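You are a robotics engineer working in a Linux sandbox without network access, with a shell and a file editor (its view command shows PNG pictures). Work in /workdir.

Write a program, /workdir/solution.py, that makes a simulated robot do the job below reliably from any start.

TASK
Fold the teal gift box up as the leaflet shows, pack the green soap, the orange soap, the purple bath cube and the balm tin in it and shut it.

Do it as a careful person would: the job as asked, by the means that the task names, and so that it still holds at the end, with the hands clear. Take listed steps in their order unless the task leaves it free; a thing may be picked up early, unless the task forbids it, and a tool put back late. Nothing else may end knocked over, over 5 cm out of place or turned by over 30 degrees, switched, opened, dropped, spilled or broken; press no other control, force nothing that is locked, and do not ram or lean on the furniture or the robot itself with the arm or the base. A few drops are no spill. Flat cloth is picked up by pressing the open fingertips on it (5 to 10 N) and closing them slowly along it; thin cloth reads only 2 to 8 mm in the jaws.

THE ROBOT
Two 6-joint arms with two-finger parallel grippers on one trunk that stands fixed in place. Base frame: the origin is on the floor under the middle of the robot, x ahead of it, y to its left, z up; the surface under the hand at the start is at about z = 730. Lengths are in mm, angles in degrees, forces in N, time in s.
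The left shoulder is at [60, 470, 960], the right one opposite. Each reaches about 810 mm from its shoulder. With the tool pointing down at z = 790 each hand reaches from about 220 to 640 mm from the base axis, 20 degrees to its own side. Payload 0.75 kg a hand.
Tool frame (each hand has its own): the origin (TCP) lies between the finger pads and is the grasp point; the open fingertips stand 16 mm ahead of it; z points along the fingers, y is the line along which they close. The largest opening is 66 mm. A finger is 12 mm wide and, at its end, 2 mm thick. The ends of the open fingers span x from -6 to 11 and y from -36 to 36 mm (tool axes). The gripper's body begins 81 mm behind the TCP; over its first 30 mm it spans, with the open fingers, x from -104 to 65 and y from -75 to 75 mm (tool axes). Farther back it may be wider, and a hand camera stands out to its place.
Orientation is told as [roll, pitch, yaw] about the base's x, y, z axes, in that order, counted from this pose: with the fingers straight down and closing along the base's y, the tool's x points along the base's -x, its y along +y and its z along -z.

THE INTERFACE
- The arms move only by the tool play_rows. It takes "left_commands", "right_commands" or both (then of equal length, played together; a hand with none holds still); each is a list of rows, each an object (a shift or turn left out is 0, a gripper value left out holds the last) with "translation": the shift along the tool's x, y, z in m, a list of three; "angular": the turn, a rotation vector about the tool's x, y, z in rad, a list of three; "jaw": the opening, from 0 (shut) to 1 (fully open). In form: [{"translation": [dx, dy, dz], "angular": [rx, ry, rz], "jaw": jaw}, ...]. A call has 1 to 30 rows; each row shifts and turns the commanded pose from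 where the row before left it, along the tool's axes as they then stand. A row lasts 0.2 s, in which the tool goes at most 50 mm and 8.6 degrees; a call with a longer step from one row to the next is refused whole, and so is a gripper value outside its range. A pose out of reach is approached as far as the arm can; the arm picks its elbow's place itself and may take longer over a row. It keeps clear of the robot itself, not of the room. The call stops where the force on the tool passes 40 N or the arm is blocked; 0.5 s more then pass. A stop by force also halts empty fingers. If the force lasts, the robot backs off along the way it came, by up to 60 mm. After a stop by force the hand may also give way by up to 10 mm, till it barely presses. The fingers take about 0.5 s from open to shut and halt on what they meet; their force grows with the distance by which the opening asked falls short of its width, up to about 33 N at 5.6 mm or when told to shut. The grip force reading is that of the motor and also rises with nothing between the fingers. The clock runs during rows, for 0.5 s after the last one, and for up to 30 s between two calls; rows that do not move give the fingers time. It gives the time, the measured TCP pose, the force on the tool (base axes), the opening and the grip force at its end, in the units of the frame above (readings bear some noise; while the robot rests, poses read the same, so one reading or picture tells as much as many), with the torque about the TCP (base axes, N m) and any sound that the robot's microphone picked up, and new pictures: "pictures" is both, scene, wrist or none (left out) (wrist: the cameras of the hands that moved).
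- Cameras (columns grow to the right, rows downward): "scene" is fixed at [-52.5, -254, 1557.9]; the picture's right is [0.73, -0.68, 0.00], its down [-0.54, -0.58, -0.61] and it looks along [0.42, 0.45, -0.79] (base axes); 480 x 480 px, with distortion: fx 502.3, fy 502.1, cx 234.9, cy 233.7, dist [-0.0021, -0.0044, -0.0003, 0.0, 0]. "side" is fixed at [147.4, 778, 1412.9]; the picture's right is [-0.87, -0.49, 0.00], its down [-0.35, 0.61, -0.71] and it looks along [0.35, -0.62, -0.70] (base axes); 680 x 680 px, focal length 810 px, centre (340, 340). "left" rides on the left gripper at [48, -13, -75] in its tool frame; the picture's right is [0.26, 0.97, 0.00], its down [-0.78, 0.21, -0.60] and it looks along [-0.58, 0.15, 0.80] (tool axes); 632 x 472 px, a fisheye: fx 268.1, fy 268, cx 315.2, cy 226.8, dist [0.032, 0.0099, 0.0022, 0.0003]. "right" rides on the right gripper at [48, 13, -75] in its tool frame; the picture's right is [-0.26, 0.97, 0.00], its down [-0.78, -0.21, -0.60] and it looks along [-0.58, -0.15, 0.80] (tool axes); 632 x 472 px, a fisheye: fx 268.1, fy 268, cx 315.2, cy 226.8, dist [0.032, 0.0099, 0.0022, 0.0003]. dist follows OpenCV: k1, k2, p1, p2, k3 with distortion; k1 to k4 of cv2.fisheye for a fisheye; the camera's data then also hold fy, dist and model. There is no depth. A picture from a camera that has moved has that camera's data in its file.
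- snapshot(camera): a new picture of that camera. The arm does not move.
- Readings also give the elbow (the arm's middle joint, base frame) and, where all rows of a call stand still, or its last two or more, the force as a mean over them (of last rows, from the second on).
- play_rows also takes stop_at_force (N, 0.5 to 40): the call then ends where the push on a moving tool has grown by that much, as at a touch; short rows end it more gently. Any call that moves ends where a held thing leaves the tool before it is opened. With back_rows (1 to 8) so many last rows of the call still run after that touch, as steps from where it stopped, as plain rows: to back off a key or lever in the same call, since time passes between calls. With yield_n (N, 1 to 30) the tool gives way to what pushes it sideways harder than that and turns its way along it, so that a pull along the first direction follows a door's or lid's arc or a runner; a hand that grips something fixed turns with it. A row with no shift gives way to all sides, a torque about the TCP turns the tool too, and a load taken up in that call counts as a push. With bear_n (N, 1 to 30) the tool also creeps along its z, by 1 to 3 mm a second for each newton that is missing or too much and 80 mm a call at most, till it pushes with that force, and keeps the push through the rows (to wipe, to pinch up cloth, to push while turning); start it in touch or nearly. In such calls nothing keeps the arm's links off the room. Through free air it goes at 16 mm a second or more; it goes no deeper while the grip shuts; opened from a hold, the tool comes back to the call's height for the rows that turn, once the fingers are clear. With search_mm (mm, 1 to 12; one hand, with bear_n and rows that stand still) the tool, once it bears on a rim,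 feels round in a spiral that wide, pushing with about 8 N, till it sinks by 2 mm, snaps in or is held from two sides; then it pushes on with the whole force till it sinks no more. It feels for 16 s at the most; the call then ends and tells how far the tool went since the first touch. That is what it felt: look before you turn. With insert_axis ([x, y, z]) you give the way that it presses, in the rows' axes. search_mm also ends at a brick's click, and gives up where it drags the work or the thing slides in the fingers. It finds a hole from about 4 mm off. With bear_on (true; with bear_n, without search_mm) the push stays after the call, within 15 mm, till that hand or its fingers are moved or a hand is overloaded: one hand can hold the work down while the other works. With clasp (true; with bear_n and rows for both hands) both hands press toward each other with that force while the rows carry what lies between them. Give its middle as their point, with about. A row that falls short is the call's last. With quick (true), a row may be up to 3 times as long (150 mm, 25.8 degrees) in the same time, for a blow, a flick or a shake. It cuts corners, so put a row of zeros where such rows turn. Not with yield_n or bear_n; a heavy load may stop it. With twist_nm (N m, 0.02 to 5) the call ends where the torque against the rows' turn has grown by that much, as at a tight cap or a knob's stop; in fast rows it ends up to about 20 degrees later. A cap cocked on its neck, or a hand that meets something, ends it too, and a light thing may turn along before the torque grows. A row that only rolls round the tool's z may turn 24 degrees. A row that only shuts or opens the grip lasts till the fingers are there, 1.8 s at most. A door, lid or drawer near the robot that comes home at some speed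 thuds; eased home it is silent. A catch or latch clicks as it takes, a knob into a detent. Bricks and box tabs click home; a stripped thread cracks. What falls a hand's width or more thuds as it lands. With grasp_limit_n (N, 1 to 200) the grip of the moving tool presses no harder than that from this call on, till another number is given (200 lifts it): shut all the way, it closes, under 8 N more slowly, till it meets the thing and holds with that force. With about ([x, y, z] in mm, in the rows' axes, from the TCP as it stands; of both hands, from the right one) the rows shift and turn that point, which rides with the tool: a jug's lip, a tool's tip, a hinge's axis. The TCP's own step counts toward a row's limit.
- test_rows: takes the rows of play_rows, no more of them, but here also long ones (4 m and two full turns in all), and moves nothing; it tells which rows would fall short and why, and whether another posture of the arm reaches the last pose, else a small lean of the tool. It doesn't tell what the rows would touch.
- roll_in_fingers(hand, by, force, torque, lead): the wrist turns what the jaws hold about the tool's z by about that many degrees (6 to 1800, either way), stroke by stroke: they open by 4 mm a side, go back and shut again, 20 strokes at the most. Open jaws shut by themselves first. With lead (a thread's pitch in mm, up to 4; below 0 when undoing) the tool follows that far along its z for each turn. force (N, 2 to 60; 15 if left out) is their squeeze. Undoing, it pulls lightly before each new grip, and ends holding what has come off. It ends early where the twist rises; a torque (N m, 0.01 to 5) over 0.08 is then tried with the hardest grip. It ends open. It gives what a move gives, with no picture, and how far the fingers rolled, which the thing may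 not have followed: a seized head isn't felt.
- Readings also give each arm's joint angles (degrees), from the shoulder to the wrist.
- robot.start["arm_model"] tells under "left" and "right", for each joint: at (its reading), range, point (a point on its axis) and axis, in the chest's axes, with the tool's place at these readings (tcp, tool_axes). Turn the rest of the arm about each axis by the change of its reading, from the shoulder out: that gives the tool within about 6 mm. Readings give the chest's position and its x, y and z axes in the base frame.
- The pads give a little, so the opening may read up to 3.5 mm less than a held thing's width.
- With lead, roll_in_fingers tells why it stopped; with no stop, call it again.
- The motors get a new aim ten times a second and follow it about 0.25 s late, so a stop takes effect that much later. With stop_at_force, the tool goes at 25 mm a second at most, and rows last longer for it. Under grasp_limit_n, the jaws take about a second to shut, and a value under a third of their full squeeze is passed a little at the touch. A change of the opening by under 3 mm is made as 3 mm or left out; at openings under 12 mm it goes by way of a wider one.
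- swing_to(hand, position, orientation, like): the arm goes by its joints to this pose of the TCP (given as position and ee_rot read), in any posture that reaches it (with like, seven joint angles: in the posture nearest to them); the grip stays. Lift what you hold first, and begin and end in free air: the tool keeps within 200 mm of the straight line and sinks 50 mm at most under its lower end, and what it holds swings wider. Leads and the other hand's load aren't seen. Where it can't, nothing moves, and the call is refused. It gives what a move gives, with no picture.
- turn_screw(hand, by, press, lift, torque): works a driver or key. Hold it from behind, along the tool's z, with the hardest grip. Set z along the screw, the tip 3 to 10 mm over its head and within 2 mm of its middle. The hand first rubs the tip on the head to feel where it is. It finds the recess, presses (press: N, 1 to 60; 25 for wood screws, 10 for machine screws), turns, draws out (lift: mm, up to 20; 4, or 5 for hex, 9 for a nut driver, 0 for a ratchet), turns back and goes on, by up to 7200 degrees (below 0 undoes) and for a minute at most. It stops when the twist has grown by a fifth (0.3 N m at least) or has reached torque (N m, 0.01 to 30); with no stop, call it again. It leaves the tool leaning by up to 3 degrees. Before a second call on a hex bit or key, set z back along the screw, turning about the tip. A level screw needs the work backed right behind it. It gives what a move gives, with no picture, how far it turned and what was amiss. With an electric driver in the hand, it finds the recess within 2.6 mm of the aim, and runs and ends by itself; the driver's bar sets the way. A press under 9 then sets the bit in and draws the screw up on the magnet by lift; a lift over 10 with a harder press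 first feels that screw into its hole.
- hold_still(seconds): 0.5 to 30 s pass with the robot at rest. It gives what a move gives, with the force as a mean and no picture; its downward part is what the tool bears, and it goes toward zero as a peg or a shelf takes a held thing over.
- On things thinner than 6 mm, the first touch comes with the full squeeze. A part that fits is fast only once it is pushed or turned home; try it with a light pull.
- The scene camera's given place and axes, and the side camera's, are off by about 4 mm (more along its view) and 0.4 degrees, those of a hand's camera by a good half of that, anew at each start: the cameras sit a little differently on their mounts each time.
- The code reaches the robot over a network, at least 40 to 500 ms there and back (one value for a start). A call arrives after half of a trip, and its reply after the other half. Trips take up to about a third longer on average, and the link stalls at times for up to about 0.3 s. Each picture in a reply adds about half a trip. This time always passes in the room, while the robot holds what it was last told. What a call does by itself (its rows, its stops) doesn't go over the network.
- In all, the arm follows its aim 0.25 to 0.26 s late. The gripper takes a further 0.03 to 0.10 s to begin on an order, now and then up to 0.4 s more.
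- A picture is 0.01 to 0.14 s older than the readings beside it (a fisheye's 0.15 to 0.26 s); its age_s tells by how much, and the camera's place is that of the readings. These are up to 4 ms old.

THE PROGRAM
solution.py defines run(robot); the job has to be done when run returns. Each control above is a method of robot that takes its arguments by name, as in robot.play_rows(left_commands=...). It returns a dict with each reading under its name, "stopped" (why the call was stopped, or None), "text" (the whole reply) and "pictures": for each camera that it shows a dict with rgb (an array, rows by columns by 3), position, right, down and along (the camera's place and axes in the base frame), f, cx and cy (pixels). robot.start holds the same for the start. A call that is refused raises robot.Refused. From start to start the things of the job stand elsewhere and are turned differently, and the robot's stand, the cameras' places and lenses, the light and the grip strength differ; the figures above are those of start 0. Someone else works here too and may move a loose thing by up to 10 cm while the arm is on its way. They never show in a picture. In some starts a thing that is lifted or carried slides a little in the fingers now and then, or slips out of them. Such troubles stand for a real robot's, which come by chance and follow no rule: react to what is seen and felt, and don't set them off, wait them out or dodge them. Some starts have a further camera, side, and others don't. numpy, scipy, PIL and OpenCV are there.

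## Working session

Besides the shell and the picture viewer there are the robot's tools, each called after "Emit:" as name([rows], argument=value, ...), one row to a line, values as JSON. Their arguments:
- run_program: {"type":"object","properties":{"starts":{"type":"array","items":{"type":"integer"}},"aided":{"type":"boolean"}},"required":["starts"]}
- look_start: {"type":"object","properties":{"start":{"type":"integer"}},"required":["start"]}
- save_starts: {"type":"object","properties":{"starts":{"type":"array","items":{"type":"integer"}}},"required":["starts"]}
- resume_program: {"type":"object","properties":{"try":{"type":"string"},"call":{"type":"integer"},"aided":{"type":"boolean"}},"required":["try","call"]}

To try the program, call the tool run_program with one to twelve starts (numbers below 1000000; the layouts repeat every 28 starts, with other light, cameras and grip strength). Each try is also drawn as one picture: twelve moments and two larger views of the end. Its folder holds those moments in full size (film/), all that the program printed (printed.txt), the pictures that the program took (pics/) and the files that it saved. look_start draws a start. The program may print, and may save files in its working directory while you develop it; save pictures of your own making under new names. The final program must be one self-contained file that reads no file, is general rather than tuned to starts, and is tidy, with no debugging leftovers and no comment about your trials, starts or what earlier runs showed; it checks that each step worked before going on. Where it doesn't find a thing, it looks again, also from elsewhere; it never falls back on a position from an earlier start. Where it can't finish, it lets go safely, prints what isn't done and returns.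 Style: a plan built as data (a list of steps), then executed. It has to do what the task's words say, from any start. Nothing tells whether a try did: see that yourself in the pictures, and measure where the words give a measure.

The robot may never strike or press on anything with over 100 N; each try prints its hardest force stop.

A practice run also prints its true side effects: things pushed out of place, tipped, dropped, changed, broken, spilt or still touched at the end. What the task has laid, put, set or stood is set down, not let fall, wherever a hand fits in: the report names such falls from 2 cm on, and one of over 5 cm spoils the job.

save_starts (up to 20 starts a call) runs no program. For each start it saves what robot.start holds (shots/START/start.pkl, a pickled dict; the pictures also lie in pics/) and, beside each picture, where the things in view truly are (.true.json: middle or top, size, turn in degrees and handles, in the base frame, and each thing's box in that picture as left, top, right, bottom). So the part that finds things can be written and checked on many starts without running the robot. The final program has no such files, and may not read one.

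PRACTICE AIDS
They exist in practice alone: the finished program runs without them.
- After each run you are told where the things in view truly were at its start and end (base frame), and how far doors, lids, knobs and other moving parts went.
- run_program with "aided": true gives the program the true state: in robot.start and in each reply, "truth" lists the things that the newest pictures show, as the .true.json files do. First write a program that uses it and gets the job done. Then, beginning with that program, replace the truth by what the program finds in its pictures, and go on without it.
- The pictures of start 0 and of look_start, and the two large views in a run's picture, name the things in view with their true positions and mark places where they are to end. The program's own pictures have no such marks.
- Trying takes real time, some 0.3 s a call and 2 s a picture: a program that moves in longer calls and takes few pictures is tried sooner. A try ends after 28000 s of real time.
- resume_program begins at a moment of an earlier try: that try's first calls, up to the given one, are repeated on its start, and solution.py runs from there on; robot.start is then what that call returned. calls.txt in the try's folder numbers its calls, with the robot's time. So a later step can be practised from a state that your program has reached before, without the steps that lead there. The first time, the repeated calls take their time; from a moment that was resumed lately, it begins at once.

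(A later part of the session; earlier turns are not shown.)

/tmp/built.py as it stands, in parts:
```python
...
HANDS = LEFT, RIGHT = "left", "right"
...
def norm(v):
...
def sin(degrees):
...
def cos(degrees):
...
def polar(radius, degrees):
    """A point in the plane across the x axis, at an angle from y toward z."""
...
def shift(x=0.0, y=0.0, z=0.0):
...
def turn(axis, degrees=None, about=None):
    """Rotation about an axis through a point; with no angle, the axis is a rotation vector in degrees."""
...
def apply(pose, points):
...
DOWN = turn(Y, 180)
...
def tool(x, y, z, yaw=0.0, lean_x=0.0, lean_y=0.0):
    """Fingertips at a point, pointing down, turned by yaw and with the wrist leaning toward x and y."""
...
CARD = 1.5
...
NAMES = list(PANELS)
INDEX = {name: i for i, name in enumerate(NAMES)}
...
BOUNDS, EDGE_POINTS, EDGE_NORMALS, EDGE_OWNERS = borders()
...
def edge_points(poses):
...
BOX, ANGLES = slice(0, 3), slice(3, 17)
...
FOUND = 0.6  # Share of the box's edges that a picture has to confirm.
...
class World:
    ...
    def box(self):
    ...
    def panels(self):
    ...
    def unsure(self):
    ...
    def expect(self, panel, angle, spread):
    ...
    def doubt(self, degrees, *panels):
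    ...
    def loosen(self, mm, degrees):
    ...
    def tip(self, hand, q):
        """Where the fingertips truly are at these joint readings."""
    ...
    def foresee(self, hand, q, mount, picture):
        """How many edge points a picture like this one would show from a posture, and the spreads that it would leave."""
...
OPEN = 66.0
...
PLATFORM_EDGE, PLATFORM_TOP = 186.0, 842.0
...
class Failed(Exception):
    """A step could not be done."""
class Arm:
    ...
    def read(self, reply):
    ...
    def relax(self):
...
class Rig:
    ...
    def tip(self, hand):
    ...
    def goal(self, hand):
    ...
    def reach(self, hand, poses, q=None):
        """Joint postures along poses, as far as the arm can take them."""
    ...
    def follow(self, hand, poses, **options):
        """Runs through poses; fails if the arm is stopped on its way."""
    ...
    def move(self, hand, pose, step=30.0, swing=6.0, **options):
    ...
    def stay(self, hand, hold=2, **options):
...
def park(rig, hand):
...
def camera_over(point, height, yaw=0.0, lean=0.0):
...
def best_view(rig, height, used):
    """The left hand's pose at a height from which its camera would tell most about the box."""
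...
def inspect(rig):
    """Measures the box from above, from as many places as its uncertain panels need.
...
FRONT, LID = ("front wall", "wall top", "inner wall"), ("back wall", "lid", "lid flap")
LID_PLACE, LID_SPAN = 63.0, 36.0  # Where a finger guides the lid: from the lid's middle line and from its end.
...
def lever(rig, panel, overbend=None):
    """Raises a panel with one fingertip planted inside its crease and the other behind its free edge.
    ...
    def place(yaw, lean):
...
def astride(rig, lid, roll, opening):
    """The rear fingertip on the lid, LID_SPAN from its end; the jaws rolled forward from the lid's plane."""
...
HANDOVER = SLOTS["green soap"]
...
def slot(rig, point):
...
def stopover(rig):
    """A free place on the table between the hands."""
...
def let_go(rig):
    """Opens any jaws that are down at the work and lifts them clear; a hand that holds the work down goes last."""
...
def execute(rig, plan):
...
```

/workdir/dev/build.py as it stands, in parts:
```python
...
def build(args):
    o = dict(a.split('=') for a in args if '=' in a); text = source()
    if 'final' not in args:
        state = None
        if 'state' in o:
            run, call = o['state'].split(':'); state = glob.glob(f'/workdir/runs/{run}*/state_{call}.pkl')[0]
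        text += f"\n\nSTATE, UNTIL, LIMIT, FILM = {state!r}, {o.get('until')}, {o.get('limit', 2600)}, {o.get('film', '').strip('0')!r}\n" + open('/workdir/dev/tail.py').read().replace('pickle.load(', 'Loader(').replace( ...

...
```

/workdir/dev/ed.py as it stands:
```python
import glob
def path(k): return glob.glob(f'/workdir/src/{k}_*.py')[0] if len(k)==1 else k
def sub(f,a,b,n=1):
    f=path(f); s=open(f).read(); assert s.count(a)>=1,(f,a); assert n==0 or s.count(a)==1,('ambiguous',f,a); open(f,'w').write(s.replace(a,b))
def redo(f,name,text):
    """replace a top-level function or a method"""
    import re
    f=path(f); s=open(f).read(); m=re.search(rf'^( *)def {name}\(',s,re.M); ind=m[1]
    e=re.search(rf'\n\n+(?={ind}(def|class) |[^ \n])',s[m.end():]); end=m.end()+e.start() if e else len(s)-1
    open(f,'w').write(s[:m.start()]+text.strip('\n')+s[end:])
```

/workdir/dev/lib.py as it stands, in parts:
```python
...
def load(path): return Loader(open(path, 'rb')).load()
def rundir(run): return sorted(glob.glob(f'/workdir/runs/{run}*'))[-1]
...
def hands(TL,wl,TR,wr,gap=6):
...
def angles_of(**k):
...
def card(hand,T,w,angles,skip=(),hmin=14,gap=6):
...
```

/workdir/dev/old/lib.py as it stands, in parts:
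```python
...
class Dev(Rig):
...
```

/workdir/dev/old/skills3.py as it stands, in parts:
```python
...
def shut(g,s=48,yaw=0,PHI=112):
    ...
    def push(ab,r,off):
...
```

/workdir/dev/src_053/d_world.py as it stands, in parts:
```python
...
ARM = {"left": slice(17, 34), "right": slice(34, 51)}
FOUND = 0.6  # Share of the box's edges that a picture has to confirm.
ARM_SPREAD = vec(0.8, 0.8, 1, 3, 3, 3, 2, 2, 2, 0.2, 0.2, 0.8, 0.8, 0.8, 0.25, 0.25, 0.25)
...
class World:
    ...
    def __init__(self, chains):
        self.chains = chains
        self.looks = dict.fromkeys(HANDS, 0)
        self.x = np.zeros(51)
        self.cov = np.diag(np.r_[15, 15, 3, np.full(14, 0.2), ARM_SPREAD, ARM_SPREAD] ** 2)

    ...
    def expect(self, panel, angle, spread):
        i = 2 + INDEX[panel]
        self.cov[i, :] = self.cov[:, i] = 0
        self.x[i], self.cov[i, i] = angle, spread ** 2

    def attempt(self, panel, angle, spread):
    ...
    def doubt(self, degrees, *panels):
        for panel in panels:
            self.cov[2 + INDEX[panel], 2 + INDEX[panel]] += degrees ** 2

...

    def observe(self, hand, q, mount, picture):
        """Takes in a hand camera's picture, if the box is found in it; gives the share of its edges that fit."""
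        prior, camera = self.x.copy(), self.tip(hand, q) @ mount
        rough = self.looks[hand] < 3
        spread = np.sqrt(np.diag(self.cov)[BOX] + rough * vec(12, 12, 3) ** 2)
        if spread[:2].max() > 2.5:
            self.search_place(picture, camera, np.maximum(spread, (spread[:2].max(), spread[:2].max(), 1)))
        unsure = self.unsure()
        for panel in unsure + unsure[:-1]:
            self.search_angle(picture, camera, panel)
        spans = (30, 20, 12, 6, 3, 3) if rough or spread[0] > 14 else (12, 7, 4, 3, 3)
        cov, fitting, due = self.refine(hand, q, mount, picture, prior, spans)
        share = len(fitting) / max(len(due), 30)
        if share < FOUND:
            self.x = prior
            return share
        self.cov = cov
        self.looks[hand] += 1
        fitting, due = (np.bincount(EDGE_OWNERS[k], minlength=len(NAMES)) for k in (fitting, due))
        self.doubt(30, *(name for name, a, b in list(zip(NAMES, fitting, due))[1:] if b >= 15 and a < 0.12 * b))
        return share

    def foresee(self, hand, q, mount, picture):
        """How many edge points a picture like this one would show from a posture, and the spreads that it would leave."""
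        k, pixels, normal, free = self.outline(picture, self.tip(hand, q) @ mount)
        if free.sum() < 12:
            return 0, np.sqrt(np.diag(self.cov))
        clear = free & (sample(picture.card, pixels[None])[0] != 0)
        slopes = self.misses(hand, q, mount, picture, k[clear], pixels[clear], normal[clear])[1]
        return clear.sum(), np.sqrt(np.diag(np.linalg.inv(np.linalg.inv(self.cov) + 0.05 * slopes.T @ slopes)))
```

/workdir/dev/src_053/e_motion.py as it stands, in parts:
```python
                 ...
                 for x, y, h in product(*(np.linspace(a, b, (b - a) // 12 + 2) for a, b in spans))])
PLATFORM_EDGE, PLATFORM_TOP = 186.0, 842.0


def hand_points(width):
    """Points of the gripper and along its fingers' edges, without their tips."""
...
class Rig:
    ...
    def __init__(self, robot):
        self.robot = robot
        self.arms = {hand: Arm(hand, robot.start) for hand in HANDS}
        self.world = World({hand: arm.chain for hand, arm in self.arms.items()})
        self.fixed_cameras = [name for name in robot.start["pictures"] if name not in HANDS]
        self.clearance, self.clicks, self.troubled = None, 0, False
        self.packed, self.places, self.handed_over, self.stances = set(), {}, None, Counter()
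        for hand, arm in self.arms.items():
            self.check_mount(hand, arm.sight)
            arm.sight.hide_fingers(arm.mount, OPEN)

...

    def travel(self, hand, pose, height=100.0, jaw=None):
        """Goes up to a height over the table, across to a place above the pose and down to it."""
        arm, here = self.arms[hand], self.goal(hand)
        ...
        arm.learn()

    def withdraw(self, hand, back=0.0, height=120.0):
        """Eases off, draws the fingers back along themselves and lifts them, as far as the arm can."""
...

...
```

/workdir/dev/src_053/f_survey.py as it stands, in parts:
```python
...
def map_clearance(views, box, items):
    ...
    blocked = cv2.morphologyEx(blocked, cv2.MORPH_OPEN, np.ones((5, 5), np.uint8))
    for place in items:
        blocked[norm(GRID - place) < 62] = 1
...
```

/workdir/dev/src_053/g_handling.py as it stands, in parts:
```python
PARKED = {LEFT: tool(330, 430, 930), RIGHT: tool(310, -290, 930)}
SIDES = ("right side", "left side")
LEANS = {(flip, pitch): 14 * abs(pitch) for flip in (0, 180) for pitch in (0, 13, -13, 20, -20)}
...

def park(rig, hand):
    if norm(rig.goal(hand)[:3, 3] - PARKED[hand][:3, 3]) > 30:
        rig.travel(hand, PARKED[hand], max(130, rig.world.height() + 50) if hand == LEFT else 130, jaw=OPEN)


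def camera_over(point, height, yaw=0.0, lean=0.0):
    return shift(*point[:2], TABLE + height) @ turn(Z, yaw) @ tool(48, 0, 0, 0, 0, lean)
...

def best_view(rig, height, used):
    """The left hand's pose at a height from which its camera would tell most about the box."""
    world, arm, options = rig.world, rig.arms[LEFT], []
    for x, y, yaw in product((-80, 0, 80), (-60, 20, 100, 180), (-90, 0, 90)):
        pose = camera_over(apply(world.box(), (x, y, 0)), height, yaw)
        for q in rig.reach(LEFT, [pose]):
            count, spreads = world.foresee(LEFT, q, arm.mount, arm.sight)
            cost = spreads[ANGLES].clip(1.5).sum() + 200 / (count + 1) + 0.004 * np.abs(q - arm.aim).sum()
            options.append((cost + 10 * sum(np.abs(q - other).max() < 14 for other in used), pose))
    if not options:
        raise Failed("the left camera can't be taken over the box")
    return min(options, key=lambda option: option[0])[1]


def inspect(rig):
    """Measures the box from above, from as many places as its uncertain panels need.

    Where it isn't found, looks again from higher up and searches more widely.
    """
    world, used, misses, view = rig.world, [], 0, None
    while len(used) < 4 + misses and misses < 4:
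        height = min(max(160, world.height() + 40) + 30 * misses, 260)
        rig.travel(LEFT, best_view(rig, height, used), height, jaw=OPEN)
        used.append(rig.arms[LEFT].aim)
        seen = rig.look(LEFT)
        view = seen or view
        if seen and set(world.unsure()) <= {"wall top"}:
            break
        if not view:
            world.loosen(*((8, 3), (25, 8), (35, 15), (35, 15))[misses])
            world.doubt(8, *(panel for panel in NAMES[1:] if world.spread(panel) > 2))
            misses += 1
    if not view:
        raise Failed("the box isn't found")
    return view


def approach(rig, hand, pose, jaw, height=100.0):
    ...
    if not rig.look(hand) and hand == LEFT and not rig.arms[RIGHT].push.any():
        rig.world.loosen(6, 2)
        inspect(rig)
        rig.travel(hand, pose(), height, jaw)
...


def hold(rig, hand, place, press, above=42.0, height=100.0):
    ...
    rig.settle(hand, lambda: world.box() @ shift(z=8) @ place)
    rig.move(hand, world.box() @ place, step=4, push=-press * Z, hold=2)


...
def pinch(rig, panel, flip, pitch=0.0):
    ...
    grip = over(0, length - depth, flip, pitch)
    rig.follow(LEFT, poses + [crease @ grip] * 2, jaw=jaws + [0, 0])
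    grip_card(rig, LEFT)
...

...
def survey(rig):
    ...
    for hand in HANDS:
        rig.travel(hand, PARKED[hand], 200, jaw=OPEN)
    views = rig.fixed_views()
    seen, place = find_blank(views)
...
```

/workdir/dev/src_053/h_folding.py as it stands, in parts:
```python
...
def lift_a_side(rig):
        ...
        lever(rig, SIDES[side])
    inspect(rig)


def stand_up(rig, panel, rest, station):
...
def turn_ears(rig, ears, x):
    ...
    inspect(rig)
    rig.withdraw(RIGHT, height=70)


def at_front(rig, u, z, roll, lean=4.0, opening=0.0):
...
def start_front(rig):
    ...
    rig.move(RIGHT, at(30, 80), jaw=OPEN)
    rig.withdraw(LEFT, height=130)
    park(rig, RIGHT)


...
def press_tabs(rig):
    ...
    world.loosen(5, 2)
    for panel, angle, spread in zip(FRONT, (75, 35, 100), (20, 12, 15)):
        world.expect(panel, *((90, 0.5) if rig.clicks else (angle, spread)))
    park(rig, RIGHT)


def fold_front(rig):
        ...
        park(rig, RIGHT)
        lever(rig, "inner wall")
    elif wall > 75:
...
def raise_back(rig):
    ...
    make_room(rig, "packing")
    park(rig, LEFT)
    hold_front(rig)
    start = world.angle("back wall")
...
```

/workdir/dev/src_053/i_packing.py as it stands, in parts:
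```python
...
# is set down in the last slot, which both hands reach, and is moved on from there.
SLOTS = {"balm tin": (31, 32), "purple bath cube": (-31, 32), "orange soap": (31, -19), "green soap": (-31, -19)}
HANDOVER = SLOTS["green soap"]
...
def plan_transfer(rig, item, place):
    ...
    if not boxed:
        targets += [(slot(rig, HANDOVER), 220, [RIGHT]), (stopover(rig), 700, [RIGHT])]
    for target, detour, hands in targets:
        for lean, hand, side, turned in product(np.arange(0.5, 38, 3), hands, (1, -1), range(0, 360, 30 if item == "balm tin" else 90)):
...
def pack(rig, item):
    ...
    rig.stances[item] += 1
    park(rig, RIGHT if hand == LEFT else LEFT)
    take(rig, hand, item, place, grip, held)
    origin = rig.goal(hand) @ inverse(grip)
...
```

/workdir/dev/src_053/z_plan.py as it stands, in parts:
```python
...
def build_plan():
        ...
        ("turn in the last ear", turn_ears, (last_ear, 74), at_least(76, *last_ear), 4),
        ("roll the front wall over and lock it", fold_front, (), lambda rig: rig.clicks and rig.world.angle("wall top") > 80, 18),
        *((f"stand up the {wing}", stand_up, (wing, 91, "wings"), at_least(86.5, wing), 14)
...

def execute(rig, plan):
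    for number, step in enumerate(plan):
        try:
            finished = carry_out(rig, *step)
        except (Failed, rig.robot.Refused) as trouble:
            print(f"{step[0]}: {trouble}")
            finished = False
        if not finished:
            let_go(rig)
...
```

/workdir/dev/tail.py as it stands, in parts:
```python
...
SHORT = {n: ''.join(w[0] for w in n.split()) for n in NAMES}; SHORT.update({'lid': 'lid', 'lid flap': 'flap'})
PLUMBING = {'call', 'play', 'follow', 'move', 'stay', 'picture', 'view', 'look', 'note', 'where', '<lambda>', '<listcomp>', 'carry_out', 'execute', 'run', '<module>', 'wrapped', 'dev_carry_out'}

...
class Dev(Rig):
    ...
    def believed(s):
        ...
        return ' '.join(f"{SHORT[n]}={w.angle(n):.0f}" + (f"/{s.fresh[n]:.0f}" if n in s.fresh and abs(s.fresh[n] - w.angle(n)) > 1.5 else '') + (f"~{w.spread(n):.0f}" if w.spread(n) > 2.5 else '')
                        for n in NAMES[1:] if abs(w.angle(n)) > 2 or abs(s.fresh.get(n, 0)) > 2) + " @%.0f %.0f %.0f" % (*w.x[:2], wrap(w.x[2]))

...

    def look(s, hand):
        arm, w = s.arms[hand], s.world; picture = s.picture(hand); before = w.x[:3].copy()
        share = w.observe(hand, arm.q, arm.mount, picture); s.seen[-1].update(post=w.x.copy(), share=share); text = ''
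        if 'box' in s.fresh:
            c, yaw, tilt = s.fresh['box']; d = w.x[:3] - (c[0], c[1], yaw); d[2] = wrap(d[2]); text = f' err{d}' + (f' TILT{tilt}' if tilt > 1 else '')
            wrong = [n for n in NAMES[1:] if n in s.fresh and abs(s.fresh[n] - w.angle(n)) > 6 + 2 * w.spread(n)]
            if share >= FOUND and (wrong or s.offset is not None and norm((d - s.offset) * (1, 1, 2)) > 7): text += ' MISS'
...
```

```bash
cd /workdir; cat > /tmp/p.py <<'E'
import re,glob,numpy as np
rows=[]
for f in glob.glob('/workdir/runs/053*/trace.txt'):
    L=open(f).read().splitlines()
    for l in L:
        m=re.search(r'look l \S*inspect:\d+ (\d\.\d\d)',l)
        if m: rows.append((float(m[1]),'MISS' in l,'fw=90' in l))
r=np.array(rows); print(len(r))
for lock in (0,1):
    k=r[:,2]==lock
    print(lock,[(a,int(((r[k,0]>=a)&(r[k,0]<b)).sum()),int(r[k,1][(r[k,0]>=a)&(r[k,0]<b)].sum())) for a,b in zip((0,.6,.7,.8,.85,.9,.95),(.6,.7,.8,.85,.9,.95,1.1))])
E
python3 /tmp/p.py; cat dev/mock.py | head -70
```

```text
323
0 [(0, 3, 0), (0.6, 1, 0), (0.7, 10, 4), (0.8, 22, 9), (0.85, 44, 10), (0.9, 45, 9), (0.95, 68, 3)]
1 [(0, 24, 0), (0.6, 4, 4), (0.7, 14, 4), (0.8, 14, 1), (0.85, 38, 3), (0.9, 27, 5), (0.95, 9, 2)]
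"""kinematic stand-in for crash tests: python3 dev/mock.py [-c] START..."""
import sys; sys.path.insert(0,'/workdir/dev')
exec(open('/workdir/dev/lib.py').read())
from cam import start, truth
CHECK='-c' in sys.argv
class Mock:
    class Refused(Exception): pass
    def __init__(s,n):
        s.start=start(n); s.truth=truth(n); s.t=0; s.near={}; s.packs=[]
        s.arm={h:Arm(h,s.start) for h in HANDS}; s.T={h:a.reading@inverse(TIP) for h,a in s.arm.items()}; s.q={h:a.q for h,a in s.arm.items()}; s.w={h:66. for h in HANDS}
    def reply(s):
        l={'stopped':None,'time':s.t,'text':'','pictures':{}}
        for h in HANDS:
            T=s.T[h]; q=np.zeros(7); q[JOINTS]=s.q[h]
            l.update({h+'_position':T[:3,3],h+'_ee_rot':Rotation.from_matrix(T[:3,:3]@DOWN[:3,:3]).as_euler('xyz',degrees=True),h+'_joint angles':q,h+'_width':s.w[h],h+'_grip_force':0,h+'_torque':[0,0,0],h+'_contact_force':[0,0,0]})
        return l
    def play_rows(s,**k):
        st=[]; f=sys._getframe()
        while f: st.append(f); f=f.f_back
        names=[f.f_code.co_name for f in st]; g=[f for f in st if f.f_code.co_name=='call'][0].f_locals['self']
        for h in HANDS:
            rows=k.get(h+'_commands') or []; assert len(rows)<=30
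            for r in rows:
                t=np.array(r.get('translation',(0,0,0)))*1000; a=np.degrees(r.get('angular',(0,0,0))); assert norm(t)<=50 and norm(a)<=8.6
                s.T[h]=s.T[h]@shift(*t)@turn(a); s.q[h],e=s.arm[h].chain.solve(s.T[h]@TIP,s.q[h]); s.t+=.2
                if 'jaw' in r:
                    s.w[h]=r['jaw']*66
                    if r['jaw']==0 and h==RIGHT and 'roll_over' in names: s.w[h]=6
                    if r['jaw']==0 and 'pack' in names: s.w[h]=st[names.index('pack')].f_locals['held']-1
                    if 'pack' in names and 'release' in names and r['jaw']<1:
                        v=st[names.index('pack')].f_locals; P=g.world.box()@np.eye(4)@inverse(g.world.box())@v['target']@v['setting']@inverse(v['grip']); s.truth[v['item']]=dict(centre=P[:3,3],yaw=np.degrees(np.arctan2(P[1,0],P[0,0])))
                        s.packs.append(f"{h[0]}{np.degrees(np.arccos(-v['grip'][2,2])):.0f}"+('x' if v['held']>40 else '')+('T' if not in_box(g,v['target'][:2,3]) else '>' if norm((v['target']-slot(g,SLOTS[v['item']]))[:3,3])>3 else ''))
                if CHECK:
                    tips={n:s.T[n]@TIP for n in HANDS}; out=[]
                    if norm(tips[LEFT][:3,3]-tips[RIGHT][:3,3])<330: out.append(hands(tips[LEFT],s.w[LEFT],tips[RIGHT],s.w[RIGHT],12))
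                    if tips[h][2,3]<TABLE+230 and g.clearance is not None: out+=card(h,inverse(g.world.box())@tips[h],s.w[h],g.world.x[ANGLES],hmin=0 if 'travel' in names else 45,gap=12)[:1]
                    for o in out:
                        if o[0]<(12 if 'travel' in names or o[2] not in list(SHORT.values())+['table'] else 4):
                            key=(h[0],'>'.join(n for n in names[::-1] if n not in PLUMBING|{'play_rows','<module>'})[-45:],o[2]); s.near[key]=min(s.near.get(key,(99,)),o[:2])
        s.t+=.6; l=s.reply()
        if 'press_tabs' in names and LEFT+'_commands' in k and g.arms[LEFT].push[2]<-15: l['heard']='click, click'
        return l
    def hold_still(s,seconds): s.t+=seconds; return s.reply()
    def snapshot(s,camera):
        d=dict(s.start['pictures'][camera]); s.t+=.7
        if camera in HANDS:
            C=s.T[camera]@TIP@s.arm[camera].given_mount; d.update(position=C[:3,3],right=C[:3,0],down=C[:3,1],along=C[:3,2],rgb=d['rgb']*0)
        return {'pictures':{camera:d},'time':s.t}
def observe(w,hand,*a):
    w.looks[hand]+=1
    for n in NAMES[1:]: w.expect(n,w.angle(n),.5)
    w.cov[BOX,BOX]=np.eye(3); return 1.
STIFFNESS=STIFFNESS*1e6; FRICTION=FRICTION*0; Arm.sag=lambda s,q:np.zeros(6); World.observe=observe; time.sleep=lambda t:0
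def fit_item(views,item,near,floor,reach=30):
    t=m.truth[item]; return (1.,vec(*(t['centre'][:2] if floor<770 else near),t['yaw']))
def find_item(views,item,near=None): return 1.,vec(*m.truth[item]['centre'][:2])
def g_end(tr): return tr[-2].split('@')[-1]
if __name__=='__main__':
  for n in [int(a) for a in sys.argv[1:] if a[0]!='-']:
    os.makedirs(f'/tmp/mock/{n}',exist_ok=True); os.chdir(f'/tmp/mock/{n}'); m=Mock(n); t0=time.time(); print(n,end=' ')
    Dev.save=Dev.dump=lambda s:0
    run(m); tr=open('trace.txt').read().split('\n'); print('   t',round(m.t),'cpu',round(time.time()-t0),'strokes',sum('##' in l for l in tr),'carries',sum('carry' in l and 'release' in l for l in tr),*m.packs,'@',g_end(tr),flush=True)
    for l in tr:
        if 'FAILED' in l: print('   ',l[:230])
    for k,v in m.near.items(): print('    near',k,v)
```

```bash
cd /workdir; for s in 6 7 8 9 10 11 12 14; do echo "== $s"; python3 dev/tr.py 053_$s | grep -E "LOST" | sed -E 's/ (rs|ls|rfe|lfe|rbe|lbe|wt|iw|fw)=[0-9~/]+//g' | cut -c1-130 | head -9; done
```

```text
== 6
== 7
433 look l inspect 0.50 LOST llw=19/32 @416 174 -0 err[-22. 5.9 2.6]
437 look l inspect 0.59 LOST @441 172 -2 err[3. 4.4 0.9]
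444 look l bend>pinch>settle 0.43 LOST llw=20/32 @439 171 -2 err[0.6 3.2 0.8]
501 look l lever>approach 0.00 LOST flap=8/29 @450 170 -3 err[-1.1 19.9 0.3]
519 look l lever>approach 0.00 LOST flap=12/36 @451 161 -3 err[-0.5 20.7 0.3]
537 look l lever>approach 0.00 LOST flap=17/44~3 @450 146 -3 err[-0.3 20.1 0. ]
541 look l lever>approach 0.33 LOST flap=18/44 @448 132 -3 err[-1.6 6.1 -0.3]
544 look l lever>settle 0.59 LOST flap=18/44 @448 132 -3 err[-1.6 6.1 -0.3]
555 look l bend>pinch>approach 0.00 LOST flap=18/46~3 @451 132 -3 err[-0.2 20.1 0.1]
== 8
117 look r hold>approach 0.52 LOST @347 207 -0 err[0.2 1.7 -0. ]
307 look l press_tabs>approach 0.46 LOST @341 150 -2 err[-1.5 -8. -1.5] TILT7
520 look l raise_back>inspect 0.57 LOST iw=-1/84 bw=36/-1~14 @342 110 1 err[2.5 25.3 -0.8]
552 look l raise_back>inspect 0.56 LOST iw=-1/84 bw=36/-1~14 @344 118 -0 err[2. 27.8 -1. ]
== 9
343 look l carry>pinch>approach 0.54 LOST @334 150 -1 err[1.4 -1.5 -0.5]
438 look l bend>pinch>settle 0.50 LOST llw=24/18 @425 170 3 err[1.3 1.1 -0.1]
685 look l shut_lid>inspect 0.13 LOST bw=52/46~10 lid=48/30~10 flap=42/14~12 @341 181 1 err[15.4 77.2 72.2]
687 look l shut_lid>inspect 0.08 LOST bw=52/46~13 lid=48/30~13 flap=42/14~14 @341 181 1 err[15.4 77.2 72.2]
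689 look l shut_lid>inspect 0.54 LOST bw=52/46~15 lid=48/30~15 flap=42/14~16 @341 181 1 err[15.4 77.2 72.2]
693 look l shut_lid>inspect 0.59 LOST bw=73/46 lid=72/30~6 flap=36/14~5 rlw=87~30 @354 129 20 err[27.9 25.3 90.8]
695 look l shut_lid>inspect 0.11 LOST bw=73/46 lid=72/30~6 flap=36/14~5 rlw=87~30 @354 129 20 err[27.9 25.3 90.8]
697 look l shut_lid>inspect 0.17 LOST bw=73/46 lid=72/30~6 flap=36/14~5 rlw=87~30 @354 129 20 err[27.9 25.3 90.8]
699 look l carry>pinch>approach 0.00 LOST bw=73/17 lid=72/86~6 flap=36/8~5 rlw=87~30 @354 129 20 err[27.9 25.3 90.8]
== 10
163 look l turn_ear>approach 0.57 LOST @354 214 1 err[-4.4 -3.4 0.7]
557 look l carry>pinch>approach 0.50 LOST @444 152 0 err[-3.2 -1.2 -0.5]
== 11
380 look l carry>pinch>approach 0.57 LOST @342 155 -0 err[-2.7 -0.1 -0.4]
384 look l carry>pinch>approach 0.42 LOST @343 155 -0 err[-2.4 -0. -0.2]
== 12
== 14
135 look r hold>approach 0.49 LOST @344 213 -1 err[4.2 2.2 0.4]
353 look l bend>pinch>approach 0.59 LOST @416 167 4 err[5.3 -1.7 -0.7]
584 look l raise_back>inspect 0.33 LOST bw=36/-0~14 @341 110 1 err[4.9 23.7 -1.5]
590 look l carry>pinch>approach 0.54 LOST @340 88 1 err[3.5 2. -0.7]
```

```bash
cd /workdir; cat > /tmp/e.py <<'E'
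import sys; sys.path.insert(0,'/workdir/dev')
from ed import *
# --- world
sub('d','FOUND = 0.6  # Share of the box\'s edges that a picture has to confirm.','FOUND, SURE = 0.6, 0.86  # Shares of the box\'s edges that a picture has to confirm: at the least, and to need no second one.')
sub('d','''        self.looks = dict.fromkeys(HANDS, 0)
''','''        self.looks, self.locked = dict.fromkeys(HANDS, 0), set()
''')
sub('d','''        i = 2 + INDEX[panel]
        self.cov[i, :] = self.cov[:, i] = 0
        self.x[i], self.cov[i, i] = angle, spread ** 2
''','''        if panel not in self.locked:
            i = 2 + INDEX[panel]
            self.cov[i, :] = self.cov[:, i] = 0
            self.x[i], self.cov[i, i] = angle, spread ** 2

    def lock(self, *panels):
        """Takes it that panels stand square for good."""
        for panel in panels:
            self.expect(panel, 90, 0.1)
        self.locked.update(panels)
''')
sub('d','''        for panel in panels:
            self.cov[2 + INDEX[panel], 2''','''        for panel in set(panels) - self.locked:
            self.cov[2 + INDEX[panel], 2''')
sub('d','''    def observe(self, hand, q, mount, picture):
        """Takes in a hand camera's picture, if the box is found in it; gives the share of its edges that fit."""
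''','''    def fit(self, hand, q, mount, picture):
        """Fits the state to a hand camera's picture, if the box is found in it.

        Gives the share of the box's edges that fit, and the panels that aren't where they were taken to be.
        """
''')
sub('d','''            self.x = prior
            return share
        self.cov = cov
        self.looks[hand] += 1
        fitting, due = (np.bincount(EDGE_OWNERS[k], minlength=len(NAMES)) for k in (fitting, due))
        self.doubt(30, *(name for name, a, b in list(zip(NAMES, fitting, due))[1:] if b >= 15 and a < 0.12 * b))
        return share
''','''            self.x = prior
            return share, []
        self.cov = cov
        fitting, due = (np.bincount(EDGE_OWNERS[k], minlength=len(NAMES)) for k in (fitting, due))
        return share, [name for name, a, b in list(zip(NAMES, fitting, due))[1:] if b >= 15 and a < 0.12 * b]

    def belief(self):
        return self.x.copy(), self.cov.copy()

    def observe(self, hand, q, mount, picture, earlier=None):
        """Takes in a picture and gives the share that fits; goes back to an earlier belief if that suits it better."""
        share, astray = self.fit(hand, q, mount, picture)
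        if earlier and share < SURE:
            kept, (self.x, self.cov) = self.belief(), (part.copy() for part in earlier)
            rival = self.fit(hand, q, mount, picture)
            if rival[0] > max(share + 0.05, FOUND):
                share, astray = rival
            else:
                self.x, self.cov = kept
        self.looks[hand] += share >= FOUND
        if hand == LEFT:
            self.doubt(30, *astray)
        return share
''')
# --- motion
sub('e','''PLATFORM_EDGE, PLATFORM_TOP = 186.0, 842.0
''','''PLATFORM_EDGE, PLATFORM_TOP = 186.0, 842.0
PARKED = {LEFT: tool(330, 430, 930), RIGHT: tool(310, -290, 930)}
OTHER = {LEFT: RIGHT, RIGHT: LEFT}
''')
sub('e','''    def travel(self, hand, pose, height=100.0, jaw=None):
        """Goes up''','''    def cross(self, hand, pose, height, jaw):
        """Goes up''')
sub('e','''    def withdraw(self, hand''','''    def park(self, hand):
        if norm(self.goal(hand)[:3, 3] - PARKED[hand][:3, 3]) > 30:
            self.cross(hand, PARKED[hand], max(130, self.world.height() + 50) if hand == LEFT else 130, OPEN)

    def travel(self, hand, pose, height=100.0, jaw=None):
        """Crosses over to a pose; the other hand gets out of the way first, unless it is holding the work."""
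        if not self.arms[OTHER[hand]].push.any():
            self.park(OTHER[hand])
        self.cross(hand, pose, height, jaw)

    def withdraw(self, hand''')
redo('e','look','''    def look(self, hand, earlier=None):
        """Measures the box from where the hand is; gives the view, or None if the box isn't found in it."""
        arm, picture = self.arms[hand], self.picture(hand)
        self.share = self.world.observe(hand, arm.q, arm.mount, picture, earlier)
        return (picture, self.tip(hand) @ arm.mount) if self.share >= FOUND else None
''')
sub('e','self.clearance, self.clicks, self.troubled = None, 0, False','self.clearance, self.share, self.clicks, self.troubled = None, 0.0, 0, False')
# --- handling
sub('g','PARKED = {LEFT: tool(330, 430, 930), RIGHT: tool(310, -290, 930)}\n','')
sub('g','''def park(rig, hand):
    if norm(rig.goal(hand)[:3, 3] - PARKED[hand][:3, 3]) > 30:
        rig.travel(hand, PARKED[hand], max(130, rig.world.height() + 50) if hand == LEFT else 130, jaw=OPEN)


''','')
redo('g','best_view','''def best_view(rig, height, used):
    """The left hand's pose at a height from which its camera would tell most about the box."""
    world, arm, options = rig.world, rig.arms[LEFT], []
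    vaguest = max(NAMES[1:], key=world.spread)
    focus = edge_points(world.panels())[EDGE_OWNERS == INDEX[vaguest]].mean(0)
    for x, y, yaw in product((-80, 0, 80), (-60, 20, 100, 180), (-90, 0, 90)):
        point = apply(world.box(), (x, y, 0))
        pose = camera_over(point, height, yaw)
        for q in rig.reach(LEFT, [pose]):
            count, spreads = world.foresee(LEFT, q, arm.mount, arm.sight)
            cost = spreads[ANGLES].clip(1.5).sum() + 200 / (count + 1) + 0.004 * np.abs(q - arm.aim).sum()
            cost += 0.006 * max(norm(point - focus), 120) * (world.spread(vaguest) > 5)
            options.append((cost + 10 * sum(np.abs(q - other).max() < 20 for other in used), pose))
    if not options:
        raise Failed("the left camera can't be taken over the box")
    return min(options, key=lambda option: option[0])[1]
''')
redo('g','inspect','''def inspect(rig):
    """Measures the box from above, from as many places as it takes to be sure of it.

    Where it isn't found, looks again from higher up and searches more widely.
    """
    world, used, misses, view, earlier, found = rig.world, [], 0, None, None, 0
    while len(used) < 4 + misses and misses < 4:
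        height = min(max(160, world.height() + 40) + 30 * misses, 260)
        rig.travel(LEFT, best_view(rig, height, used), height, jaw=OPEN)
        used.append(rig.arms[LEFT].aim)
        before, seen = world.belief(), rig.look(LEFT, earlier)
        if seen:
            view, earlier, found = seen, earlier or before, found + 1
            if rig.share >= (SURE if found == 1 else 0.72) and set(world.unsure()) <= {"wall top"}:
                break
        elif not view:
            world.loosen(*((8, 3), (25, 8), (35, 15), (35, 15))[misses])
            world.doubt(8, *(panel for panel in NAMES[1:] if world.spread(panel) > 2))
            misses += 1
    if not view:
        raise Failed("the box isn't found")
    return view
''')
sub('g','''        rig.world.loosen(6, 2)
        inspect(rig)''','''        rig.world.loosen(9, 3)
        inspect(rig)''')
sub('g','''    rig.move(hand, world.box() @ place, step=4, push=-press * Z, hold=2)
''','''    rig.move(hand, world.box() @ place, step=4, push=-2 * Z, hold=1)
    rig.stay(hand, push=-press * Z)
''')
sub('g','''    rig.follow(LEFT, poses + [crease @ grip] * 2, jaw=jaws + [0, 0])''','''    rig.follow(LEFT, poses + [crease @ grip] * 2, jaw=jaws + [0, 0], push=[-3 * Z] * len(poses) + [0 * Z] * 2)''')
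sub('g','''        rig.travel(hand, PARKED[hand], 200, jaw=OPEN)
''','''        rig.cross(hand, PARKED[hand], 200, OPEN)
''')
sub('g','''    park(rig, LEFT)
    for place in''','''    for place in''')
# --- folding
sub('h','''    inspect(rig)
    rig.withdraw(RIGHT, height=70)
''','''    rig.withdraw(RIGHT, height=70)
    inspect(rig)
''')
sub('h','''    rig.withdraw(LEFT, height=130)
    park(rig, RIGHT)
''','''    rig.withdraw(LEFT, height=130)
''')
sub('h','''    for panel, angle, spread in zip(FRONT, (75, 35, 100), (20, 12, 15)):
        world.expect(panel, *((90, 0.5) if rig.clicks else (angle, spread)))
    park(rig, RIGHT)
''','''    if rig.clicks:
        world.lock(*NAMES[1:5], *FRONT)
    for panel, angle, spread in zip(FRONT, (75, 35, 100), (20, 12, 15)):
        world.expect(panel, angle, spread)
''')
sub('h','''        park(rig, RIGHT)
        lever(rig, "inner wall")''','''        lever(rig, "inner wall")''')
sub('i','        park(rig, LEFT)\n','        rig.park(LEFT)\n')
sub('i','    park(rig, RIGHT if hand == LEFT else LEFT)\n','')
sub('i','SLOTS = {"balm tin": (31, 32), "purple bath cube": (-31, 32), "orange soap": (31, -19), "green soap": (-31, -19)}','SLOTS = {"balm tin": (31, 34), "purple bath cube": (-31, 35), "orange soap": (31, -20), "green soap": (-31, -20)}')
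sub('i','''        targets += [(slot(rig, HANDOVER), 220, [RIGHT]), (stopover(rig), 700, [RIGHT])]
''','''        stops = (slot(rig, HANDOVER), 220), (stopover(rig), 700)
        targets += [(stop, detour, [RIGHT]) for stop, detour in stops if norm(stop[:2, 3] - place[:2]) > 40]
''')
sub('z','lambda rig: rig.clicks and rig.world.angle("wall top") > 80, 18)','lambda rig: bool(rig.world.locked), 18)')
redo('z','carry_out','''def regain(rig):
    """After a stroke that went wrong: lets go, clears the hands away, the upper one first, and measures the box anew."""
    let_go(rig)
    for hand in sorted(HANDS, key=lambda hand: -rig.tip(hand)[2, 3]):
        rig.park(hand)
    if rig.clearance is not None:
        rig.troubled = True
        rig.world.loosen(8, 3)
        inspect(rig)


def carry_out(rig, name, stroke, arguments, done, tries):
    """Repeats a step's stroke until its check holds; tells whether it does."""
    upset = False
    for left in range(tries, -1, -1):
        try:
            if upset:
                regain(rig)
            upset = False
            if done(rig):
                return True
            if left:
                stroke(rig, *arguments)
        except (Failed, rig.robot.Refused) as trouble:
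            print(f"{name}: {trouble}")
            upset = True
    return False
''')
redo('z','execute','''def execute(rig, plan):
    for number, step in enumerate(plan):
        if not carry_out(rig, *step):
            let_go(rig)
            print("Not done:", "; ".join(name for name, *_ in plan[number:]))
            return
    print("The box is folded, packed and shut.")
''')
sub('dev/tail.py','''    def look(s, hand):
        arm, w = s.arms[hand], s.world; picture = s.picture(hand); before = w.x[:3].copy()
        share = w.observe(hand, arm.q, arm.mount, picture);''','''    def look(s, hand, earlier=None):
        arm, w = s.arms[hand], s.world; picture = s.picture(hand); before = w.x[:3].copy()
        s.share = share = w.observe(hand, arm.q, arm.mount, picture, earlier);''')
sub('dev/tail.py',"wrong = [n for n in NAMES[1:] if n in s.fresh and","wrong = [n for n in NAMES[1:] if n in s.fresh and n not in FRONT[1:] and")
sub('dev/tail.py',"for n in NAMES[1:] if abs(w.angle(n)) > 2 or abs(s.fresh.get(n, 0)) > 2) +","for n in NAMES[1:] if (abs(w.angle(n)) > 2 or abs(s.fresh.get(n, 0)) > 2) and not (n in w.locked and abs(s.fresh.get(n, 90) - 90) < 8)) +")
sub('dev/tail.py',"PLUMBING = {'call',","PLUMBING = {'cross', 'call',")
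sub('dev/mock.py',"'travel' in names","'cross' in names",0)
E
python3 /tmp/e.py; grep -n "park(" src/*.py
```

```text
src/e_motion.py:256:    def park(self, hand):
src/e_motion.py:263:            self.park(OTHER[hand])
src/h_folding.py:387:    park(rig, LEFT)
src/h_folding.py:428:    park(rig, RIGHT)
src/h_folding.py:430:    park(rig, LEFT)
src/h_folding.py:448:    park(rig, RIGHT)
src/i_packing.py:176:        rig.park(LEFT)
src/z_plan.py:37:        rig.park(hand)
```

```bash
cd /workdir; grep -h -o "{'heard[^}]*}" runs/04*/trace.txt runs/05*/trace.txt | sed -E 's/[0-9]+(\.[0-9]+)?/N/g' | sort | uniq -c | sort -rn | head; grep -h "click" runs/053*/trace.txt | cut -c1-200 | head -12
```

```text
     14 {'heard': 'click, click'}
329 t666 L fold_front>press_tabs:1586 5 [105 -57  50][ 8 18 91] e[-1  0  1] F[ 5 -2 28] w65.9 !! None {'heard': 'click, click'}
371 t778 L fold_front>press_tabs:1586 5 [106 -55  48][ 7 17 91] e[ 0  2 -1] F[ 5 -4 25] w66.0 !! None {'heard': 'click, click'}
299 t631 L fold_front>press_tabs:1586 5 [105 -54  49][ 7 17 91] e[-1  2 -1] F[ 8 -4 30] w66.0 !! None {'heard': 'click, click'}
305 t710 L fold_front>press_tabs:1586 5 [105 -55  51][ 8 17 91] e[-1  1  1] F[ 4 -2 29] w66.0 !! None {'heard': 'click, click'}
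300 t581 L fold_front>press_tabs:1586 5 [105 -55  49][ 8 18 91] e[-1  2  0] F[-2  1 26] w66.0 !! None {'heard': 'click, click'}
312 t636 L fold_front>press_tabs:1586 5 [105 -58  50][ 8 18 91] e[-1 -1  1] F[ 3 -3 30] w66.0 !! None {'heard': 'click, click'}
332 t646 L fold_front>press_tabs:1586 5 [105 -55  48][ 8 18 90] e[ 0  2 -1] F[-1  1 26] w66.0 !! None {'heard': 'click, click'}
```

```bash
cd /workdir; cat > /tmp/p.py <<'E'
exec(open('/workdir/dev/lib.py').read())
import pickle
g=Dev.__new__(Dev); g.__dict__.update(load(rundir('053*_start10')+'/state_555.pkl')); g.world.locked=set()
for a in g.arms.values(): a.relax()
for (bx,by) in ((326,100),(340,115),(360,115),(340,150),(330,190),(360,190),(342,185),(326,168),(360,205)):
    g.world.x[:3]=bx,by,0
    out=[]
    for x,yaw in ((-25,0),(-76,0),(-76,167),(-76,180),(-76,195),(-76,205)):
        ok=[]
        for roll in (30,38,46):
            for lean in (-8,0,8,16):
                P=g.world.box()@tool(x,-55.6,46,yaw,lean,-roll)
                f=g.reach(RIGHT,[P@shift(z=-50),P,shift(z=-6)@P])
                if len(f)==3:
                    m=min(map(g.arms[RIGHT].chain.margin,f))
                    if m>4: ok.append(f'{roll}/{lean}')
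        out.append(f'   {x},{yaw}: '+' '.join(ok))
    print(bx,by); print('\n'.join(out))
E
python3 /tmp/p.py
```

```text
326 100
   -25,0: 30/-8 30/0 30/8 30/16 38/-8 38/0 38/8 38/16 46/-8 46/0 46/8 46/16
   -76,0: 30/0 30/8 30/16 38/0 38/8 38/16 46/0 46/8 46/16
   -76,167: 30/0 30/8 30/16 38/0 38/8 38/16
   -76,180: 30/0 30/8 30/16 38/16 46/16
   -76,195: 30/8 30/16
   -76,205: 
340 115
   -25,0: 30/-8 30/0 30/8 30/16 38/-8 38/0 38/8 38/16 46/-8 46/0 46/8 46/16
   -76,0: 30/-8 30/0 30/8 30/16 38/0 38/8 38/16 46/-8 46/0 46/8 46/16
   -76,167: 30/-8 30/0 30/8 30/16 38/0 38/8 38/16 46/0
   -76,180: 30/0 30/8 30/16 38/0 38/8 38/16
   -76,195: 30/8 30/16
   -76,205: 
360 115
   -25,0: 30/-8 30/0 30/8 30/16 38/-8 38/0 38/8 38/16 46/-8 46/0 46/8 46/16
   -76,0: 30/-8 30/0 30/8 30/16 38/0 38/8 38/16 46/-8 46/0 46/8 46/16
   -76,167: 30/-8 30/0 30/8 30/16 38/0 38/8 38/16 46/16
   -76,180: 30/0 30/8 30/16 38/0 38/8 38/16 46/8
   -76,195: 30/8 30/16 46/16
   -76,205: 38/16 46/16
340 150
   -25,0: 30/-8 30/0 30/8 30/16 38/-8 38/0 38/8 38/16 46/-8 46/0 46/8 46/16
   -76,0: 30/-8 30/0 30/8 30/16 38/0 38/8 38/16 46/0 46/8 46/16
   -76,167: 30/-8 30/0 30/8 30/16 38/0 38/8 38/16 46/8 46/16
   -76,180: 30/0 30/8 30/16 38/0 38/8 38/16
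   -76,195: 30/8 30/16
   -76,205: 30/16
330 190
   -25,0: 30/-8 30/0 30/8 30/16 38/-8 38/0 38/8 38/16 46/-8 46/0 46/8 46/16
   -76,0: 30/0 30/8 30/16 38/0 38/8 38/16 46/0 46/8 46/16
   -76,167: 30/-8 30/0 30/8 30/16 38/0 38/8 38/16 46/8 46/16
   -76,180: 30/0 30/8 30/16 38/0 38/8 38/16 46/16
   -76,195: 30/8 30/16 38/16
   -76,205: 30/16
360 190
   -25,0: 30/-8 30/0 30/8 38/-8 38/0 38/8 38/16 46/-8 46/0 46/8 46/16
   -76,0: 30/-8 30/0 30/8 30/16 38/-8 38/0 38/8 38/16 46/0 46/8 46/16
   -76,167: 30/-8 30/0 30/8 30/16 38/0 38/8 38/16 46/0 46/8 46/16
   -76,180: 30/0 30/8 30/16 38/0 38/8 38/16 46/16
   -76,195: 30/8 30/16 38/16
   -76,205: 30/8 30/16 46/16
342 185
   -25,0: 30/-8 30/0 30/8 30/16 38/-8 38/0 38/8 38/16 46/-8 46/0 46/8 46/16
   -76,0: 30/-8 30/0 30/8 30/16 38/-8 38/0 38/8 38/16 46/0 46/8 46/16
   -76,167: 30/-8 30/0 30/8 30/16 38/0 38/8 38/16 46/0 46/8 46/16
   -76,180: 30/0 30/8 30/16 38/0 38/8 38/16 46/16
   -76,195: 30/8 30/16 38/16
   -76,205: 30/16
326 168
   -25,0: 30/-8 30/0 30/8 30/16 38/-8 38/0 38/8 38/16 46/-8 46/0 46/8 46/16
   -76,0: 30/0 30/8 30/16 38/0 38/8 38/16 46/0 46/8 46/16
   -76,167: 30/0 30/8 30/16 38/0 38/8 38/16 46/8 46/16
   -76,180: 30/0 30/8 30/16 38/0 38/8 38/16
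   -76,195: 30/8 30/16 38/16
   -76,205: 30/16
360 205
   -25,0: 30/-8 30/0 38/-8 38/0 38/8 46/-8 46/0 46/8 46/16
   -76,0: 30/-8 30/0 30/8 30/16 38/-8 38/0 38/8 38/16 46/0 46/8 46/16
   -76,167: 30/-8 30/0 30/8 30/16 38/0 38/8 38/16 46/0 46/8 46/16
   -76,180: 30/0 30/8 30/16 38/0 38/8 38/16 46/8 46/16
   -76,195: 30/8 30/16 38/16
   -76,205: 30/8 30/16
```

```bash
cd /workdir; cat > /tmp/p.py <<'E'
exec(open('/workdir/dev/lib.py').read())
class G: pass
g=G(); g.world=G(); g.world.box=lambda: np.eye(4)
def cage(x,yaw,lean,roll,s=5.0):
    d=(s+5.8*sin(roll))/cos(roll); w=5.8*cos(roll)+d*sin(roll)
    return shift(x,-60.3,54-d)@turn(X,roll)@shift(y=w/2)@turn(Y,lean)@turn(Z,yaw)@DOWN, w
def folding(flap):
    _, along, under = LID_SPAN * Y + CARD / 2 * Z + polar(27, flap) + polar(CARD / 2, flap - 90)
    return np.degrees(np.arctan2(under, along)), np.hypot(along, under)
base=dict(rs=90,ls=90,rfe=90,lfe=90,rbe=88,lbe=88,rlw=90,llw=90,bw=90)
for x,yaw,lean,roll in product((-76,),(167,180),(0,8,16),(30,38,46)):
    P,w=cage(x,yaw,lean,roll); hh=[];cc=[]
    for lid,flap in ((35,55),(50,45),(50,60),(50,90),(50,122),(60,122),(68,122),(77,122)):
        r,wl=folding(flap)
        hh.append(hands(astride(g,lid,r,wl),wl,P,w,8)[0])
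        cc.append(card('right',P,w,angles_of(lid=lid,flap=flap,**base),skip=('b','rs','ls','rfe','lfe','fw','wt','iw'),hmin=0,gap=4)[0][0])
    print(x,yaw,lean,roll,round(w),'hands',hh,'card',cc)
for x,yaw,lean,roll in product((-25,-50),(0,),(0,8),(38,46)):
    P,w=cage(x,yaw,lean,roll)
    print(x,yaw,lean,roll,[hands(turn(X, a, 59.6 * Y) @ tool(87.3, 183, 30, 90, 0, 42 + a / 9)@shift(z=-o),20,P,w,8) for a,o in ((70,0),(89,0),(48,55))])
E
python3 /tmp/p.py
```

```text
-76 167 0 30 10 hands [80, 48, 41, 33, 31, 31, 34, 15] card [9, 0, 0, 1, 11, 9, 6, 0]
-76 167 0 38 11 hands [88, 60, 53, 41, 35, 31, 31, 25] card [17, 0, 1, 2, 12, 10, 10, 3]
-76 167 0 46 14 hands [95, 73, 65, 51, 43, 31, 31, 33] card [26, 6, 3, 6, 13, 10, 11, 6]
-76 167 8 30 10 hands [69, 39, 30, 18, 14, 14, 17, 7] card [3, 0, 0, 0, 11, 10, 6, 1]
-76 167 8 38 11 hands [76, 54, 46, 31, 22, 14, 15, 20] card [10, 0, 0, 1, 13, 10, 11, 4]
-76 167 8 46 14 hands [82, 68, 59, 44, 34, 17, 15, 19] card [20, 4, 2, 6, 14, 10, 11, 6]
-76 167 16 30 10 hands [53, 35, 26, 11, 1, 0, 0, 4] card [0, 0, 0, 0, 13, 11, 7, 1]
-76 167 16 38 11 hands [62, 45, 41, 25, 15, -1, 0, 3] card [1, 0, 0, 1, 14, 10, 11, 4]
-76 167 16 46 14 hands [70, 53, 50, 40, 29, 4, -1, 3] card [12, 3, 1, 5, 15, 10, 11, 7]
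-76 180 0 30 10 hands [81, 56, 51, 48, 48, 40, 21, 13] card [9, 1, 0, 1, 12, 9, 9, 2]
-76 180 0 38 11 hands [93, 65, 59, 51, 48, 48, 32, 14] card [17, 1, 1, 2, 14, 9, 10, 6]
-76 180 0 46 14 hands [106, 75, 68, 58, 52, 48, 44, 22] card [26, 7, 4, 7, 15, 9, 9, 7]
-76 180 8 30 10 hands [73, 42, 36, 31, 31, 28, 16, -1] card [5, 0, 0, 0, 12, 10, 9, 2]
-76 180 8 38 11 hands [87, 55, 47, 37, 34, 30, 26, 6] card [12, 0, 0, 1, 14, 10, 10, 5]
-76 180 8 46 14 hands [94, 67, 59, 47, 40, 32, 31, 17] card [21, 7, 3, 5, 15, 9, 10, 7]
-76 180 16 30 10 hands [65, 31, 23, 14, 14, 13, 6, -6] card [0, 0, 0, 0, 13, 10, 8, 1]
-76 180 16 38 11 hands [73, 47, 38, 24, 18, 14, 9, 6] card [6, 0, 0, 1, 14, 10, 11, 4]
-76 180 16 46 14 hands [82, 61, 52, 38, 29, 15, 14, 11] card [15, 7, 3, 5, 15, 9, 10, 6]
-25 0 0 38 [(77, 'rail', 'rail'), (13, 'rail', 'rail'), (153, 'stalk', 'rail')]
-25 0 0 46 [(92, 'rail', 'rail'), (27, 'rail', 'rail'), (166, 'stalk', 'rail')]
-25 0 8 38 [(72, 'stalk', 'rail'), (13, 'rail', 'rail'), (147, 'stalk', 'rail')]
-25 0 8 46 [(82, 'stalk', 'rail'), (27, 'rail', 'rail'), (160, 'stalk', 'rail')]
-50 0 0 38 [(80, 'rail', 'rail'), (28, 'rail', 'rail'), (167, 'stalk', 'rail')]
-50 0 0 46 [(95, 'rail', 'rail'), (36, 'rail', 'rail'), (178, 'stalk', 'rail')]
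-50 0 8 38 [(77, 'rail', 'rail'), (15, 'rail', 'rail'), (159, 'stalk', 'rail')]
-50 0 8 46 [(91, 'rail', 'rail'), (29, 'rail', 'rail'), (171, 'stalk', 'rail')]
```

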